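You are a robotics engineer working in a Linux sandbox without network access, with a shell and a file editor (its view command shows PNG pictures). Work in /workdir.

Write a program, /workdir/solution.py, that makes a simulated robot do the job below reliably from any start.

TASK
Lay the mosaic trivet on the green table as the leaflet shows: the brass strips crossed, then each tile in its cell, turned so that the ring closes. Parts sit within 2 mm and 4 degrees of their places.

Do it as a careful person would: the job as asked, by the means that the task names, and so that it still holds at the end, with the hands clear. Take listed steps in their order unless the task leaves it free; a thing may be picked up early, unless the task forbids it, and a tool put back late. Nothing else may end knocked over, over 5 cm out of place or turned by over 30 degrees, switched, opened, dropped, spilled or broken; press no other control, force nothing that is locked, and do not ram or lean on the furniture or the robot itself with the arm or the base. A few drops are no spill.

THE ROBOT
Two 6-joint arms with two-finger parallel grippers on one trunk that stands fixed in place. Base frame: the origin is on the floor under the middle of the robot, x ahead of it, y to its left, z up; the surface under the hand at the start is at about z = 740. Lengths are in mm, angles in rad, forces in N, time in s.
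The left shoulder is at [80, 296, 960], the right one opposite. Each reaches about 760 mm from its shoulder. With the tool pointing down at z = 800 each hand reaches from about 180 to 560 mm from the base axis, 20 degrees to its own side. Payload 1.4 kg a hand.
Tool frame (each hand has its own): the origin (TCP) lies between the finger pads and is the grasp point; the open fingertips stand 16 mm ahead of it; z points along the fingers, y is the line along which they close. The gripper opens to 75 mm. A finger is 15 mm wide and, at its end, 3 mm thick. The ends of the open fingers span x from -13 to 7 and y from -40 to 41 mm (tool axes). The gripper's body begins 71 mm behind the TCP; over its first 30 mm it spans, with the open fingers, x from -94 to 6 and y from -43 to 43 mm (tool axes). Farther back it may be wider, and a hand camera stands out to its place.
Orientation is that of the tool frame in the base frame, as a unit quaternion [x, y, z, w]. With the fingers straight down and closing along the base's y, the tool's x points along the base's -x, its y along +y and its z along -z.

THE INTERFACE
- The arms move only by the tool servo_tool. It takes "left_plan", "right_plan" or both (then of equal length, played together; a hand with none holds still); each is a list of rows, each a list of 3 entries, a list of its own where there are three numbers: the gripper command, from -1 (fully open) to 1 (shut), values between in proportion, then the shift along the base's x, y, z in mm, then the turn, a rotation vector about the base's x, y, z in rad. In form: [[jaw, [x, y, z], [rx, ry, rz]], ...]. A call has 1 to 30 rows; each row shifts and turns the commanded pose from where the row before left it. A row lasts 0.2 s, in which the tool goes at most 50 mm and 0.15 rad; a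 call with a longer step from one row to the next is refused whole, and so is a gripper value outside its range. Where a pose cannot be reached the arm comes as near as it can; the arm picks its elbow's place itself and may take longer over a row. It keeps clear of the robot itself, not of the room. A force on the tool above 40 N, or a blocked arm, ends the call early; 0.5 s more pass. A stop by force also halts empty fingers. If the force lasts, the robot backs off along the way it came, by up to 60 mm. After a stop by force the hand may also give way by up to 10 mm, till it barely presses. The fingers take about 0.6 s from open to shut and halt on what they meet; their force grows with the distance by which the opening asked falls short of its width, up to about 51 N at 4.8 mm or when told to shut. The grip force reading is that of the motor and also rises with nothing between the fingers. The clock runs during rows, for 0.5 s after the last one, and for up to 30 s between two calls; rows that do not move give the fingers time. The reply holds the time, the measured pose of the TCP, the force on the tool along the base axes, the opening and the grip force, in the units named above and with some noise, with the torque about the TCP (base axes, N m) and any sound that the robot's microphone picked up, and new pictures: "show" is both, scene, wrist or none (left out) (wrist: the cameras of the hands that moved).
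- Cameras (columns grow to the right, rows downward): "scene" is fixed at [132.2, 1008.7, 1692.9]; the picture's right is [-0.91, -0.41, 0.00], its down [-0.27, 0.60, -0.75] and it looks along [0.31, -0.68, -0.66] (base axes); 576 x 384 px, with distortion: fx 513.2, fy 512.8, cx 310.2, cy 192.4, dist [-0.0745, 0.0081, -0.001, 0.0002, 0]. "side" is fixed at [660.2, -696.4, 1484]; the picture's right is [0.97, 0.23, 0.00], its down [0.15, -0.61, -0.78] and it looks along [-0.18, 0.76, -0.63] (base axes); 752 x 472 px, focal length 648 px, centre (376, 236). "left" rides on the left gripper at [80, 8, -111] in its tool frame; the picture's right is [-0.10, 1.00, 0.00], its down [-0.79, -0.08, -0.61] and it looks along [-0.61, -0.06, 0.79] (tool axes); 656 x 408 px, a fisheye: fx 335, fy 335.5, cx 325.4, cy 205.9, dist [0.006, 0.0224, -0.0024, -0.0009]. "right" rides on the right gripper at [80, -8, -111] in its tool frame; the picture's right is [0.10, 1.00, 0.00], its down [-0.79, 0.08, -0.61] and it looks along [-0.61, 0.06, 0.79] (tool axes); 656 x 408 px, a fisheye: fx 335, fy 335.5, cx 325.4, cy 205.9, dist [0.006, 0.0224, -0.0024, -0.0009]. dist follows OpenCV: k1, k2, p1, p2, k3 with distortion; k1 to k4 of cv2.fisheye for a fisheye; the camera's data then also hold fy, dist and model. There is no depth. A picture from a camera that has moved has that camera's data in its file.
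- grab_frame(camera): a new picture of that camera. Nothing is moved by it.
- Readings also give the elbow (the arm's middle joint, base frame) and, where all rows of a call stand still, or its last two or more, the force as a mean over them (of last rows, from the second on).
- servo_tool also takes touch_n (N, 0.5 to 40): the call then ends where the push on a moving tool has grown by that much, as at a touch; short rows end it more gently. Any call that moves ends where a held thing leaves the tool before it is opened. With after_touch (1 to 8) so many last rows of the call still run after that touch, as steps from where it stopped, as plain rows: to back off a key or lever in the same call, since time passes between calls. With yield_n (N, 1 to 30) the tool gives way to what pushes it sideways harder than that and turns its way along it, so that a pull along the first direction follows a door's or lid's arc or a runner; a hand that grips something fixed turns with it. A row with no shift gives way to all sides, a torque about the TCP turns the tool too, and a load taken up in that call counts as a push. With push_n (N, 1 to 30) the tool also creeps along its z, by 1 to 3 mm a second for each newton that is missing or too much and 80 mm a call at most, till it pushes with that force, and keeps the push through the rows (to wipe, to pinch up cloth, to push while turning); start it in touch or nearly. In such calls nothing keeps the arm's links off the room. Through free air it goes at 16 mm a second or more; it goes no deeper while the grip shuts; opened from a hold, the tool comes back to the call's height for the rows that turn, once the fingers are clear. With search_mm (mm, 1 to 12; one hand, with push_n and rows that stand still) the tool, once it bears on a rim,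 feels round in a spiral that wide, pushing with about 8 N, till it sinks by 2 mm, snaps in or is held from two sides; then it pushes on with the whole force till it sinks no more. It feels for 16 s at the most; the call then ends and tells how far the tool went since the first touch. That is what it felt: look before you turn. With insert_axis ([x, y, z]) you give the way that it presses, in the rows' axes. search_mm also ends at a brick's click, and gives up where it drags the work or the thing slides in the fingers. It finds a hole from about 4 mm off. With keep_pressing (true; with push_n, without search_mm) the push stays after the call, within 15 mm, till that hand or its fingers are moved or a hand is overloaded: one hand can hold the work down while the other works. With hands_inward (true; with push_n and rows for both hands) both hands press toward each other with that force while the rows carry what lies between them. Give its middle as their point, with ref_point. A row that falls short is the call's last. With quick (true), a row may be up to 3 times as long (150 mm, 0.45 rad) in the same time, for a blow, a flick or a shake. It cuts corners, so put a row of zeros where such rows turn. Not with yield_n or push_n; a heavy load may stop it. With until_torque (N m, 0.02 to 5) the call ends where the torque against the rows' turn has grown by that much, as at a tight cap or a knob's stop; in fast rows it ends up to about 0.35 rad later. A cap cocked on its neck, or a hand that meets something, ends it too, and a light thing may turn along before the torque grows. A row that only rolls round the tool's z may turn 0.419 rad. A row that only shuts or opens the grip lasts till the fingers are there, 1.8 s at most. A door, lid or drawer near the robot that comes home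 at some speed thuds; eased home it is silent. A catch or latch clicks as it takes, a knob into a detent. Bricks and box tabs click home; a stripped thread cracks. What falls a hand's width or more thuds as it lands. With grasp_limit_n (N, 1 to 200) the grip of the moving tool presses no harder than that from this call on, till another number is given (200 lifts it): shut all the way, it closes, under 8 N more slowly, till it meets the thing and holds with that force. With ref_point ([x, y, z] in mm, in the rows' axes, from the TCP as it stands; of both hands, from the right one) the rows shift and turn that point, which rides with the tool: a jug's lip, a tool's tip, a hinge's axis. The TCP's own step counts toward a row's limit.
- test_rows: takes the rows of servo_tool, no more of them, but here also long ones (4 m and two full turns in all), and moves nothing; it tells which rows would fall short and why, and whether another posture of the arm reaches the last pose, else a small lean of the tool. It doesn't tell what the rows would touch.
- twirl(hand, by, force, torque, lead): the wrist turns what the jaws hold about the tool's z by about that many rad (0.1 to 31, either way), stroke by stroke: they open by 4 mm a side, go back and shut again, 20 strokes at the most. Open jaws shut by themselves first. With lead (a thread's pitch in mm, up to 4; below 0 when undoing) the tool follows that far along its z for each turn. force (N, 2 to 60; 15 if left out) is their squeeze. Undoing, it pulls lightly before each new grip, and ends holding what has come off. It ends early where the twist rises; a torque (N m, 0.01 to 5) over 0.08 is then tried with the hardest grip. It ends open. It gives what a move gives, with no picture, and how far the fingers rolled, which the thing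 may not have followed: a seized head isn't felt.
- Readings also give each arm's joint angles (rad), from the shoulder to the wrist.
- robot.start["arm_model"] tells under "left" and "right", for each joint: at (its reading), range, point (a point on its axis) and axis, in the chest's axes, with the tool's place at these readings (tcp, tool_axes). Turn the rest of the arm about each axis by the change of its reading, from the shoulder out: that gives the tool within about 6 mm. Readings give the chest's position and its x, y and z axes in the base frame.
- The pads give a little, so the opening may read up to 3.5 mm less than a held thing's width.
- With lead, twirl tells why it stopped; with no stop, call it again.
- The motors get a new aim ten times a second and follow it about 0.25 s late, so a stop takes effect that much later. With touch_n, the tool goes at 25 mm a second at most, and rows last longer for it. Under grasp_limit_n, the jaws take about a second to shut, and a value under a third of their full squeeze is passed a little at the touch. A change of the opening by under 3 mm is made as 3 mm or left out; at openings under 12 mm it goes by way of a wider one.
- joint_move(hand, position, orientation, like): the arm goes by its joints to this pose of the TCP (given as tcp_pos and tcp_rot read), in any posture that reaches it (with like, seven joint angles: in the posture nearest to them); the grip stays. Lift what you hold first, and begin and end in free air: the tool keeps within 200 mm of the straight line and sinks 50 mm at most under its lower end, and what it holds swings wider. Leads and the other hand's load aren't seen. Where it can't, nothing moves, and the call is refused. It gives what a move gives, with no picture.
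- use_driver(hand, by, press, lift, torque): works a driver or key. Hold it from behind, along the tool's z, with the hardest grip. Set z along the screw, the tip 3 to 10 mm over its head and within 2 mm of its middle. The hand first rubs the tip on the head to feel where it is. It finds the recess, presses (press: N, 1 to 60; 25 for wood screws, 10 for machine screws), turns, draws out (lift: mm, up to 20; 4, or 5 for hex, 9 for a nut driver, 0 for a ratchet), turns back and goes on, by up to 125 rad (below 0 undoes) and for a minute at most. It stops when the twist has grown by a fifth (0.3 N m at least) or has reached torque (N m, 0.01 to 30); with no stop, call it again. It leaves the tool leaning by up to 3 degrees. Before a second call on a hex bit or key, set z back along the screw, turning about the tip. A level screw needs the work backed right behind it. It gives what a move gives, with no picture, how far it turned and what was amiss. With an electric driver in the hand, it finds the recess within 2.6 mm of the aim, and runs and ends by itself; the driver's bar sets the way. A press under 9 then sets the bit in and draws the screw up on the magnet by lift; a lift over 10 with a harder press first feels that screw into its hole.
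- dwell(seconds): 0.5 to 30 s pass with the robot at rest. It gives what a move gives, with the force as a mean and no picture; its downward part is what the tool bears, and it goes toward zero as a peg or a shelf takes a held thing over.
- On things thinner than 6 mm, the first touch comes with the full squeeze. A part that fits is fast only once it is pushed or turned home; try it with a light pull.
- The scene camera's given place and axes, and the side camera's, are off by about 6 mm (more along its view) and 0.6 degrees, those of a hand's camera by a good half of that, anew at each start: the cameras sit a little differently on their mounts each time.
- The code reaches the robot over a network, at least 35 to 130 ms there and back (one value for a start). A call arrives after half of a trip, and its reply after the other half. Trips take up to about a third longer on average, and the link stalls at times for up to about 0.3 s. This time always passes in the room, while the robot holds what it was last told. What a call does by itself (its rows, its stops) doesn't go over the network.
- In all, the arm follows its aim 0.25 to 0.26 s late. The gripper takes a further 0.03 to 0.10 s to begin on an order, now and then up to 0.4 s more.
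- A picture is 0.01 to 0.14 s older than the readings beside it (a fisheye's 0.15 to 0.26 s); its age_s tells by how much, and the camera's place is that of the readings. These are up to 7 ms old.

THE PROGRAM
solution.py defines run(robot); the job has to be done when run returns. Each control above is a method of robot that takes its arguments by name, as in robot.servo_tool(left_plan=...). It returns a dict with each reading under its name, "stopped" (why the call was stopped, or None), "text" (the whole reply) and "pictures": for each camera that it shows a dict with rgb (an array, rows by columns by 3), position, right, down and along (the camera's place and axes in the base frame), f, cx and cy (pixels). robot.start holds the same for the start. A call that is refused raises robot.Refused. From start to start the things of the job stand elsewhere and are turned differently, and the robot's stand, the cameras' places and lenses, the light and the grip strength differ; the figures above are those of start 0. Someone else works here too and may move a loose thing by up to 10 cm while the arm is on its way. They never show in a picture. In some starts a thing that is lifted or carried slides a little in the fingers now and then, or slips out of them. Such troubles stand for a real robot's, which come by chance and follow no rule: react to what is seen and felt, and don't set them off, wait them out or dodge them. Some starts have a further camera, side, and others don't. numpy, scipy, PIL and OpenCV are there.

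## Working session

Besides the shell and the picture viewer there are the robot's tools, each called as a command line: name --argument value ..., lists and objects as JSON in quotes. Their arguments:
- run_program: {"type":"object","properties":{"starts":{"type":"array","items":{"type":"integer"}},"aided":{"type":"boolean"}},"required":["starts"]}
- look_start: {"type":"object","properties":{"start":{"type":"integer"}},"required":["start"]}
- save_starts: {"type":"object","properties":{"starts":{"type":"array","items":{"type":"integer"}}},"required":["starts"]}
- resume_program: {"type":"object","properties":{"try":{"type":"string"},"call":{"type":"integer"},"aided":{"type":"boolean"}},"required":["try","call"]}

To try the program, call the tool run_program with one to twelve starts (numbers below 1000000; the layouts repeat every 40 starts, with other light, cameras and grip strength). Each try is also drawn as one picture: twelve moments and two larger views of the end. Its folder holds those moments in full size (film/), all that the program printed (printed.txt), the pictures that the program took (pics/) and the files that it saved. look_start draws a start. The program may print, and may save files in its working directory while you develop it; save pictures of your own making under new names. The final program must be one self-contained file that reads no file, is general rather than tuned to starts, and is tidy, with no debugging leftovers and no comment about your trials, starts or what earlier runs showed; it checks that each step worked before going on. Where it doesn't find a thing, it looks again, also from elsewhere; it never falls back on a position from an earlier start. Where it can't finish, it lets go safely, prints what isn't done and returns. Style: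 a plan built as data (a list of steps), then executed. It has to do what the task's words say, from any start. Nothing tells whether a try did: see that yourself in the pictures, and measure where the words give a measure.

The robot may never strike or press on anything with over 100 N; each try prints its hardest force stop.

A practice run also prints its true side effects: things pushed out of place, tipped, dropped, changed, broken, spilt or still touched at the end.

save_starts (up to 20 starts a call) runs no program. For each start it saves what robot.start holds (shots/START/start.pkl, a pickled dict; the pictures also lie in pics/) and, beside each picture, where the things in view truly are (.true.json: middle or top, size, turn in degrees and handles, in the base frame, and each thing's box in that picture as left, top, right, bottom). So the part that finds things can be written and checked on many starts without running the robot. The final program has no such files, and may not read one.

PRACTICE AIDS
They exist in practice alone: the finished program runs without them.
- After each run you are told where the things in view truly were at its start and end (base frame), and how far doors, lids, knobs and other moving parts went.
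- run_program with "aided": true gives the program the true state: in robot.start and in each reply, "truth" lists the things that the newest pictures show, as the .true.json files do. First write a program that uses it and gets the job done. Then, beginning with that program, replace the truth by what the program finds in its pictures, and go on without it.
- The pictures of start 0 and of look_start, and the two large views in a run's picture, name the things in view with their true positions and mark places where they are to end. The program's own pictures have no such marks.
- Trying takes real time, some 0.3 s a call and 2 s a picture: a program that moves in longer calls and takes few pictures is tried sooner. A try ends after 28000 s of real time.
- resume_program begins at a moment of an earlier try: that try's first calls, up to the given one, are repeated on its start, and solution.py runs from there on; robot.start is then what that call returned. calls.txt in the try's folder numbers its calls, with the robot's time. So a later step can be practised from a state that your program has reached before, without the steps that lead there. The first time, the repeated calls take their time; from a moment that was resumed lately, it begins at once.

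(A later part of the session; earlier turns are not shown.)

View /workdir/view/a.png

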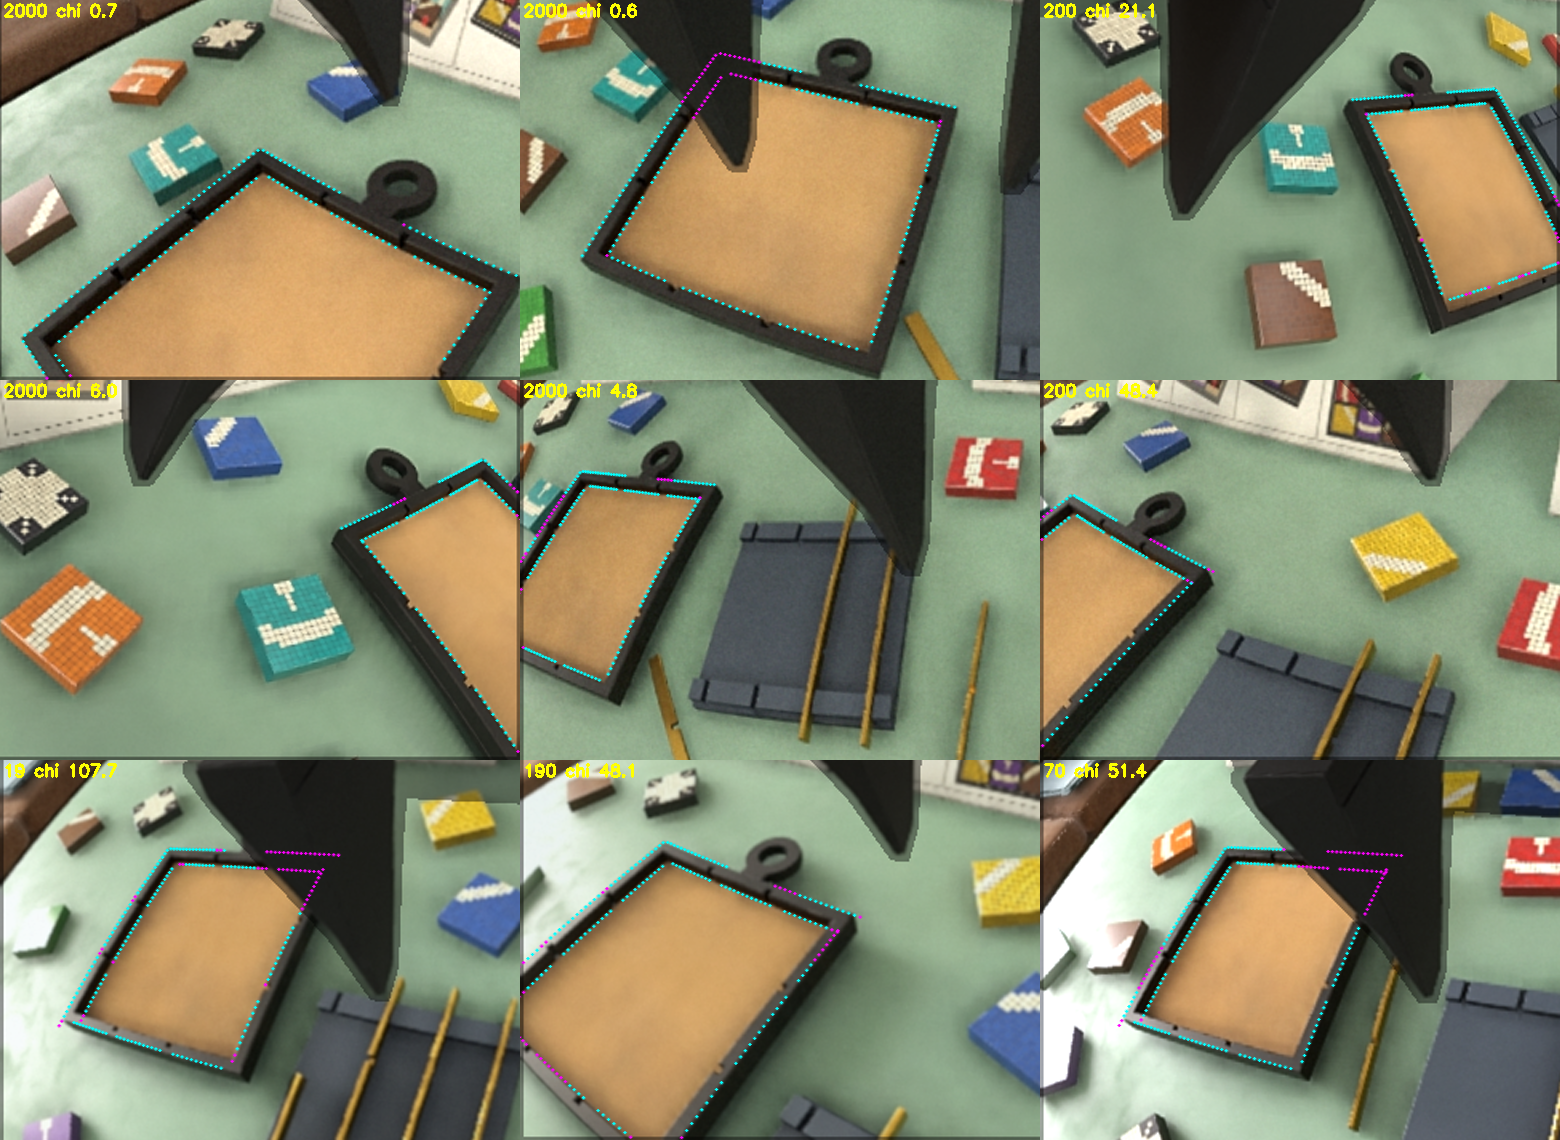

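```bash
cd /workdir && ls && wc -l src/*.py && cat build.sh && cat src/p1_model.py
```

```text
__pycache__
build.sh
dev
pics
runs
shots
solution.py
src
start0
tr.sh
view
  298 src/p1_model.py
  199 src/p2_vision.py
  116 src/p3_arm.py
  388 src/p4_world.py
  193 src/p5_planner.py
   86 src/p6_motion.py
  342 src/p7_job.py
 1622 total
#!/bin/sh
cd /workdir
if [ "$1" = final ]; then cat src/p*.py | grep -v '#D$' > solution.py; else cat src/p*.py dev/hook.py $2 > solution.py; fi
python -m py_compile solution.py && wc -l solution.py
"""Lay the mosaic trivet: cross the brass strips in the frame, then set the nine tiles.

The hand cameras do all the seeing. Models of the frame, the parts and the fingers are
fitted to the edges in their pictures, and the frame doubles as the target on which the
arms are calibrated. Lengths are in mm and angles in rad unless a name says otherwise.
"""
from collections import namedtuple
from itertools import islice, product

import cv2
import numpy as np
from scipy import ndimage
from scipy.linalg import block_diag
from scipy.spatial.transform import Rotation

# ---------------------------------------------------------------------------- the job

# Places are given in the frame's axes: origin in the middle of the cork, x to the handle.
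PITCH = 54.0
CORK_HEIGHT = 12.0
WALL_HEIGHT = 10.0
WALL_INNER, WALL_OUTER = 80.0, 89.0
HANDLE_MIDDLE, HANDLE_RADIUS = 118.0, 20.0
TILE_HALF = np.array([25.0, 25.0, 6.5])
STRIP_HALF = np.array([83.5, 1.5, 5.0])
STONE = 49.0 / 13

# The white stones of each pattern; the top row lies toward the tile's x, the left toward its y.
PATTERNS = {
    "centre": ("....#####....", ".#..#####..#.", "..#.#####.#..", "...#######...",
               "#############", "#############", "#############", "#############",
               "#############", "...#######...", "..#.#####.#..", ".#..#####..#.",
               "....#####...."),
    "edge": (".............", ".............", ".............", "..#########..",
             "#############", "#############", "##.........##", ".............",
             "......#......", "......#......", "......#......", ".....###.....",
             ".....###....."),
    "corner": (".............", ".............", ".............", ".............",
               ".............", "##...........", "###..........", "####.........",
               ".####........", "..####.......", "...####......", "....####.....",
               ".....###....."),
}
CELLS = {"centre": (0, 0), "edge": (1, 0), "corner": (1, -1)}

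# Each tile's pattern, the quarter turns that take it to its cell, and its colour.
TILES = {
    "black": ("centre", 0, (48, 48, 52)),
    "orange": ("edge", 0, (215, 115, 45)),
    "red": ("edge", 1, (185, 55, 50)),
    "purple": ("edge", 2, (110, 65, 145)),
    "teal": ("edge", 3, (50, 150, 150)),
    "green": ("corner", 0, (75, 150, 65)),
    "blue": ("corner", 1, (70, 100, 175)),
    "yellow": ("corner", 2, (215, 180, 55)),
    "brown": ("corner", 3, (112, 72, 52)),
}
TABLE_COLOUR = np.array([140.0, 165.0, 135.0])

# ---------------------------------------------------------------------------- poses

AHEAD, LEFT, UP = np.eye(3)


def turn(vector):
    return cv2.Rodrigues(np.asarray(vector, float))[0]


def turn_vector(matrix):
    return Rotation.from_matrix(matrix).as_rotvec()


def pose(place=(0, 0, 0), axes=np.eye(3)):
    result = np.eye(4)
    result[:3, :3], result[:3, 3] = axes, place
    return result


def spin(angle, axis=UP):
    return pose(axes=turn(np.multiply(axis, angle)))


def inverse(frame):
    return pose(-frame[:3, :3].T @ frame[:3, 3], frame[:3, :3].T)


def apply(frame, points):
    return np.asarray(points, float) @ frame[:3, :3].T + frame[:3, 3]


def stepped(frame, step):
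    """The pose after a shift and a turn in its own axes."""
    return frame @ pose(step[:3], turn(step[3:]))


def step_between(first, second):
    relative = inverse(first) @ second
    return np.r_[relative[:3, 3], turn_vector(relative[:3, :3])]


def world_step(first, second):
    """The shift and the turn, in the base's axes, from one pose to another."""
    return np.r_[second[:3, 3] - first[:3, 3], turn_vector(second[:3, :3] @ first[:3, :3].T)]


def heading(frame):
    return np.arctan2(frame[1, 0], frame[0, 0])


def unit(vectors):
    return vectors / np.maximum(np.linalg.norm(vectors, axis=-1, keepdims=True), 1e-9)


def squared_up(axes):
    left, _, right = np.linalg.svd(np.asarray(axes, float))
    return left @ right


def spread(shift, tilt, yaw, height=None):
    """Covariance of a pose in its own axes, from standard deviations in mm and degrees."""
    turns = np.radians([tilt, tilt, yaw])
    return np.diag(np.r_[shift, shift, shift if height is None else height, turns] ** 2)


def in_axes(covariance, axes):
    """A pose's covariance, rewritten for other axes (the columns of the given matrix)."""
    both = np.kron(np.eye(2), axes)
    return both.T @ covariance @ both


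# ---------------------------------------------------------------------------- outlines

# Points on edges, each with the edge's direction, a direction to the side that the named
# look belongs to, and a weight.
Edges = namedtuple("Edges", "points along inward looks weights")


def edge_line(start, end, inward, look, count, weight=1.0):
    start, end = np.asarray(start, float), np.asarray(end, float)
    share = (np.arange(count)[:, None] + 0.5) / count
    return Edges(start + (end - start) * share, np.tile(unit(end - start), (count, 1)),
                 np.tile(inward, (count, 1)), np.full(count, look), np.full(count, weight))


def joined(edge_sets):
    return Edges(*(np.concatenate(field) for field in zip(*edge_sets)))


def chosen(edges, keep):
    return Edges(*(field[keep] for field in edges))


def carried(edges, frame):
    axes = frame[:3, :3].T
    return edges._replace(points=apply(frame, edges.points), along=edges.along @ axes,
                          inward=edges.inward @ axes)


def box_outline(half, eye, look, counts, chamfer, weights=(1, 1, 1)):
    """The silhouette, seen from eye, of a box whose top edges are chamfered."""
    lines = []
    axes = np.eye(3)
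    for axis, first, second in product(range(3), (-1, 1), (-1, 1)):
        faces = [axes[(axis + 1) % 3] * first, axes[(axis + 2) % 3] * second]
        middle = (faces[0] + faces[1]) * half
        facing = [face @ (eye - middle) for face in faces]
        if (facing[0] > 0) == (facing[1] > 0):
            continue
        seen, hidden = faces if facing[0] > 0 else faces[::-1]
        if middle[2] > 0:
            middle = middle - chamfer * (seen if sum(facing) > 0 else hidden)
        reach = axes[axis] * (half[axis] - 0.7)
        lines.append(edge_line(middle - reach, middle + reach, -hidden, look, counts[axis],
                               weights[axis]))
    return joined(lines)


def stones(pattern):
    return np.array([[stone == "#" for stone in row] for row in PATTERNS[pattern]])


def pattern_edges(pattern):
    """The borders between white and coloured stones."""
    white = stones(pattern)
    lines = []
    for (row, column), (down, right) in product(np.argwhere(white), ((0, 1), (1, 0), (0, -1), (-1, 0))):
        if 0 <= row + down < 13 and 0 <= column + right < 13 and not white[row + down, column + right]:
            middle = np.array([(6 - row - down / 2) * STONE, (6 - column - right / 2) * STONE, TILE_HALF[2]])
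            reach = np.array([right, -down, 0]) * STONE / 2
            lines.append(edge_line(middle - reach, middle + reach, (down, right, 0), "white", 1))
    return joined(lines)


PATTERN_EDGES = {pattern: pattern_edges(pattern) for pattern in PATTERNS}


def hidden_by(boxes, eye, points):
    """Which points lie behind any of the boxes (pose, half size), as seen from eye."""
    hidden = np.zeros(len(points), bool)
    for frame, half in boxes:
        local = inverse(frame)
        start = apply(local, eye)
        way = apply(local, points) - start + 1e-9
        low, high = (-half - start) / way, (half - start) / way
        enter, leave = np.minimum(low, high).max(1), np.maximum(low, high).min(1)
        hidden |= (enter < leave) & (leave > 0) & (enter < 1 - 1.0 / np.linalg.norm(way, axis=1))
    return hidden


class Tile:
    half = TILE_HALF

    def __init__(self, colour):
        self.name = f"{colour} tile"
        self.colour = colour
        self.pattern, quarters, _ = TILES[colour]
        cell = np.multiply(CELLS[self.pattern], PITCH)
        self.home = spin(quarters * np.pi / 2) @ pose((*cell, TILE_HALF[2]))
        self.pose = None
        self.seat = None

    def edges(self, eye):
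        look = "dark" if self.colour == "black" else self.colour
        outline = box_outline(self.half, eye, look, (12, 12, 3), 0.6)
        return joined([outline, PATTERN_EDGES[self.pattern]]) if eye[2] > self.half[2] else outline


class Strip:
    """A brass strip. Its x runs along it and its z points to the notched side."""
    half = STRIP_HALF
    name = "brass strip"

    def __init__(self, where):
        self.pose = where
        self.seat = None
        self.inspected = False

    def edges(self, eye):
        return box_outline(self.half, eye, "glinting brass", (36, 2, 3), 0.8, (1, 3, 2))


class Frame:
    """The trivet's frame, with whatever has been seated in it."""
    wall_half = np.array([(WALL_OUTER - WALL_INNER) / 2, WALL_OUTER, WALL_HEIGHT / 2])
    walls = [spin(quarter * np.pi / 2) @ pose(((WALL_OUTER + WALL_INNER) / 2, 0, WALL_HEIGHT / 2))
             for quarter in range(4)]

    def __init__(self):
        self.pose = None
        self.parts = []

    def boxes(self):
        return ([(wall, self.wall_half) for wall in self.walls]
                + [(part.seat, part.half) for part in self.parts])

    def edges(self, eye):
        found = []
        for wall in self.walls:
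            edges = box_outline(self.wall_half, apply(inverse(wall), eye), "dark", (0, 44, 0), 0.9)
            outer, sideways = edges.points[:, 0] > 0, np.abs(edges.points[:, 1])
            at_handle = (wall is self.walls[0]) & (sideways < HANDLE_RADIUS)
            keep = np.where(outer, (edges.points[:, 2] > 0) & ~at_handle,
                            (sideways < WALL_INNER - 3) & (np.abs(sideways - PITCH / 2) > 4))
            found.append(carried(chosen(edges, keep), wall))
        found += [carried(PATTERN_EDGES[part.pattern], part.seat)
                  for part in self.parts if isinstance(part, Tile)]
        edges = joined(found)
        cores = [(wall, self.wall_half - 0.95) for wall in self.walls]
        return chosen(edges, ~hidden_by(cores + self.boxes()[4:], eye, edges.points))


class Fingers:
    """The two fingers in the tool's axes. Corners are given for a finger whose pad is at y = 0."""
    tip_inner, tip_outer, tip_far = (6.3, 0, 16), (6.3, 2.6, 16), (-5.3, 0, 16)
    waist, shoulder, heel = (6.3, 7.45, -11.3), (6.4, 23.7, -50.6), (-54.8, 1.8, -39.5)

    def __init__(self, width):
        self.width = width

    def mirrored(self, points):
        one = np.asarray(points, float) + (0, self.width / 2, 0)
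        return one, one * (1, -1, 1)

    def edges(self, eye):
        one = joined([edge_line((6.3, 0.9, 15.8), (6.3, 1.9, 15.8), -UP, "dark", 1, 3.0),
                      edge_line(self.tip_outer, self.waist, (0, -1, 0), "dark", 12),
                      chosen(edge_line(self.waist, self.shoulder, (0, -1, 0), "dark", 16), slice(1, 13)),
                      chosen(edge_line(self.tip_far, self.heel, (0, 1, 0), "dark", 24), slice(1, 20))])
        one = carried(one, pose((0, self.width / 2, 0)))
        return joined([one, carried(one, np.diag([1.0, -1.0, 1.0, 1.0]))])

    def hulls(self):
        """Convex pieces that together cover the fingers and the gripper's body."""
        tip = [self.tip_inner, self.tip_outer, self.tip_far, self.waist, (6.3, 0, -11), (-30, 0, -11)]
        root = [self.waist, (6.3, 0, -11), (-30, 0, -11), self.shoulder, (7, 26, -62), (7, 0, -62),
                (-75, 0, -62)]
        body = list(product((-94, 8), np.linspace(-60, 60, 9), (-100, -59)))
        return [*self.mirrored(tip), *self.mirrored(root), np.array(body)]
```

```bash
cd /workdir && cat src/p2_vision.py
```

```text
# ---------------------------------------------------------------------------- pictures

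def sample(image, pixels):
    """Bilinear values of an image at an array of pixel positions."""
    flat = pixels.reshape(-1, pixels.shape[-2], 2).astype(np.float32)
    values = cv2.remap(image, flat, None, cv2.INTER_LINEAR, borderMode=cv2.BORDER_CONSTANT)
    return values.reshape(pixels.shape[:-1] + image.shape[2:])


def chroma(colours):
    logs = np.log(np.asarray(colours, np.float32) + 15)
    return logs - logs.mean(-1, keepdims=True)


class View:
    """A picture from a hand's fisheye camera, with the camera's pose and its colours evened out."""

    def __init__(self, picture, eye):
        self.eye = eye
        self.focal = np.array([picture["f"], picture["fy"]])
        self.centre = np.array([picture["cx"], picture["cy"]])
        self.lens = np.r_[np.asarray(picture["dist"], float)[::-1], 1.0]
        rgb = np.asarray(picture["rgb"], np.float32)
        self.rgb = rgb * (TABLE_COLOUR / self.table_colour(rgb)).astype(np.float32)
        self.clear = np.zeros(rgb.shape[:2], np.float32)
        self.clear[2:-2, 2:-2] = 1
        self.glare = cv2.erode((rgb.min(2) > 235).astype(np.float32), np.ones((5, 5)))
        self.cache = {}

    @staticmethod
    def table_colour(rgb):
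        pixels = rgb[::4, ::4].reshape(-1, 3)
        red, green, blue = pixels.T
        table = ((green > 1.03 * red) & (green < 1.35 * red) & (green > 1.05 * blue)
                 & (green < 1.5 * blue) & (green > 75) & (green < 235))
        return np.median(pixels[table], 0) if table.sum() > 150 else TABLE_COLOUR

    def pixels(self, local):
        """Where points given in the camera's axes appear."""
        radius = np.hypot(local[..., 0], local[..., 1]) + 1e-9
        angle = np.minimum(np.arctan2(radius, local[..., 2]), 1.5)
        scale = angle * np.polyval(self.lens, angle * angle) / radius
        return local[..., :2] * scale[..., None] * self.focal + self.centre

    def project(self, points):
        return self.pixels(apply(inverse(self.eye), points))

    def mask_hand(self, mount, width):
        covered = np.zeros(self.clear.shape, np.uint8)
        for hull in Fingers(width).hulls():
            between = (hull[:, None] + hull[None]).reshape(-1, 3) / 2
            corners = np.round(self.pixels(apply(inverse(mount), between))).astype(np.int32)
            cv2.fillConvexPoly(covered, cv2.convexHull(corners), 1)
        self.clear[cv2.dilate(covered, np.ones((7, 7), np.uint8)) > 0] = 0

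    def look(self, name, blur=0.0):
        """An image that is higher where the picture has the named look, in units of a clear step."""
        if (name, blur) not in self.cache:
            self.cache[name, blur] = (cv2.GaussianBlur(self.look(name), (0, 0), blur) if blur
                                      else self.sharp_look(name).astype(np.float32))
        return self.cache[name, blur]

    def sharp_look(self, name):
        if name == "dark":
            return -np.log(self.rgb.max(2) + 25) / 0.35
        if name == "white":
            return np.log(self.rgb.min(2) + 25) / 0.35
        if name == "brass":
            red, green, blue = np.moveaxis(chroma(self.rgb), 2, 0)
            return (np.minimum(red, green) - blue) / 0.25
        if name == "glinting brass":
            glints = cv2.morphologyEx(np.log(self.rgb.mean(2) + 25), cv2.MORPH_TOPHAT, np.ones((7, 7)))
            return self.look("brass") + np.clip(glints - 0.05, 0, 0.4) / 0.14
        return -np.linalg.norm(chroma(self.rgb) - chroma(TILES[name][2]), axis=2) / 0.2

    def steps(self, looks, pixels, normals, blur):
        """How much more the inner side of each edge point has its look than the outer, from -1 to 1."""
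        reach = normals * (0.7 + blur)
        result = np.zeros(pixels.shape[:-1])
        for name in np.unique(looks):
            mine = looks == name
            image, at = self.look(name, blur), pixels[..., mine, :]
            result[..., mine] = sample(image, at + reach[mine]) - sample(image, at - reach[mine])
        return np.tanh(result) * (sample(self.clear, pixels + reach) * sample(self.clear, pixels - reach) > 0.99)


# ---------------------------------------------------------------------------- fitting

# A fitted pose, what the picture tells about it (an inverse covariance), the share of the
# visible outline that was met by edges, and the share of the outline that was visible.
Fit = namedtuple("Fit", "pose information support visible")
Outline = namedtuple("Outline", "edges pixels normals slopes")


def outline(view, body, where, boxes):
    """The body's edges as they would appear, with each point's motion across its edge."""
    local = inverse(view.eye) @ where
    edges = body.edges(inverse(local)[:3, 3])
    edges = chosen(edges, ~hidden_by(boxes, view.eye[:3, 3], apply(where, edges.points)))
    pixels = view.pixels(apply(local, edges.points))
    motion = np.stack([view.pixels(apply(local, edges.points + 0.1 * axis)) - pixels
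                       for axis in np.eye(3)], 2) / 0.1
    normals = unit(np.einsum("nij,nj->ni", motion, edges.along))[:, ::-1] * (1, -1)
    across = np.einsum("ni,nij->nj", normals, motion)
    side = np.where((across * edges.inward).sum(1) < 0, -1.0, 1.0)[:, None]
    across *= side
    return Outline(edges, pixels, normals * side, np.c_[across, np.cross(edges.points, across)])


def search(view, body, where, covariance, boxes, random):
    """The pose near the given one whose outline best parts the looks, found from coarse to fine."""
    edges, pixels, normals, slopes = outline(view, body, where, boxes)
    size = np.array(view.clear.shape[::-1])
    near = np.flatnonzero((np.abs(pixels - size / 2) < size / 2 + 30).all(1))
    if len(near) < 6:
        return where
    near = near[::1 + len(near) // 160]
    edges, normals, slopes = chosen(edges, near), normals[near], slopes[near]
    metric = slopes.T @ slopes / len(near)
    wander = np.sqrt(np.trace(metric @ covariance))
    blurs = [blur for blur in (4.0, 2.0, 1.0) if blur < wander / 2] or [1.0]
    prior = np.linalg.inv(covariance)
    local = inverse(view.eye) @ where
    steps = random.normal(size=(int(np.clip(80 * wander, 200, 1200)), 6)) @ np.linalg.cholesky(covariance).T
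    steps[0] = 0
    for blur, stride in product(blurs, (1.0, 0.5)):
        turns = local[:3, :3] @ Rotation.from_rotvec(steps[:, 3:]).as_matrix()
        points = edges.points @ turns.transpose(0, 2, 1) + apply(local, steps[:, :3])[:, None]
        score = view.steps(edges.looks, view.pixels(points), normals, blur) @ edges.weights
        score = score / edges.weights.sum() - 0.004 * np.einsum("ki,ij,kj->k", steps, prior, steps)
        best = steps[np.argsort(-score)[:10]]
        scatter = np.linalg.cholesky(np.linalg.inv(4 * prior + metric / (0.6 * blur * stride) ** 2))
        steps = np.vstack([best, np.repeat(best, 20, 0) + random.normal(size=(200, 6)) @ scatter.T])
    return stepped(where, best[0])


def nearest_edges(view, shape, reach):
    """For each outline point: how far inward the picture's edge lies, and whether there is one."""
    offsets = np.arange(-reach - 2.5, reach + 2.6, 0.5)
    line = shape.pixels[:, None] + offsets[:, None] * shape.normals[:, None]
    along = shape.normals[:, None, ::-1] * (1, -1)
    profile = np.mean([sample(view.rgb, line + side * along) for side in (-1, 0, 1)], 0)
    slope = ndimage.gaussian_filter1d(profile, 1.3, axis=1, order=1)
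    strength = np.sqrt(slope ** 2 @ (0.3, 0.5, 0.2))[:, 4:-4]
    offsets, line = offsets[5:-5], line[:, 5:-5]
    before, peak, after = strength[:, :-2], strength[:, 1:-1], strength[:, 2:]
    agrees = view.steps(shape.edges.looks, line.swapaxes(0, 1), shape.normals, 0.5).T
    merit = ((peak >= before) & (peak > after) & (peak > 1.5) & (agrees > 0.05)) * (
        np.sqrt(peak) * (0.3 + agrees) * np.exp(-0.5 * (offsets / reach) ** 2))
    at = np.arange(len(merit)), merit.argmax(1)
    bend = np.minimum(before[at] - 2 * peak[at] + after[at], -1e-6)
    return offsets[at[1]] + np.clip(0.25 * (before[at] - after[at]) / bend, -0.5, 0.5), merit[at] > 0


def refined(view, body, where, expected, covariance, boxes):
    """The fit that the nearest edges lead to from the given pose."""
    prior = np.linalg.inv(covariance)
    for reach in (3.0, 2.0, 1.5, 1.5):
        shape = outline(view, body, where, boxes)
        visible = (sample(view.clear, shape.pixels[None])[0] > 0.99) if len(shape.pixels) else np.zeros(0)
        if visible.sum() < 6:
            return Fit(expected, np.zeros((6, 6)), 0.0, 0.0)
        offsets, found = nearest_edges(view, shape, reach)
        # Blur widens whatever is bright, so each look gets an unknown common offset.
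        widening = shape.edges.looks[:, None] == np.unique(shape.edges.looks)
        slopes = np.c_[shape.slopes, widening]
        weights = shape.edges.weights * found / 0.3 ** 2 / max(1.0, found.sum() / 40)
        stiffness = np.eye(slopes.shape[1]) / 0.3 ** 2
        stiffness[:6, :6] = prior
        pull = np.r_[prior @ step_between(where, expected), np.zeros(widening.shape[1])]
        errors = offsets
        for _ in range(4):
            weighted = slopes.T * weights / (1 + (errors / (0.35 * reach)) ** 2)
            normal = weighted @ slopes + stiffness
            step = np.linalg.solve(normal, weighted @ offsets + pull)
            errors = offsets - slopes @ step
        where = stepped(where, step[:6])
    information = np.linalg.inv(np.linalg.inv(normal)[:6, :6]) - prior
    whole = len(body.edges(apply(inverse(where), view.eye[:3, 3])).points)
    met = found & (np.abs(errors) < 0.8)
    counted = visible & (met | (sample(view.glare, shape.pixels[None])[0] < 0.5))
    groups = counted & (np.abs(shape.edges.along[:, :2].T) > 0.7)
    overall = met[counted].sum() / max(counted.sum(), 1)
    weakest = min([overall] + [met[group].mean() for group in groups if group.sum() >= 12])
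    return Fit(where, information, (overall + weakest) / 2, counted.sum() / whole)


def fit(view, body, expected, covariance, boxes=()):
    """Fit a body's pose to a picture, given where it is expected and how surely."""
    best = Fit(expected, np.zeros((6, 6)), 0.0, 0.0)
    for seed in range(3):
        where = search(view, body, expected, covariance, boxes, np.random.default_rng(seed))
        seen = refined(view, body, where, expected, covariance, boxes)
        best = max(best, seen, key=lambda other: other.support * other.visible ** 0.3)
        if not 0.35 < best.support < 0.93:
            break
    dbg_fit(view, body, expected, covariance, boxes, best)  #D
    return best
```

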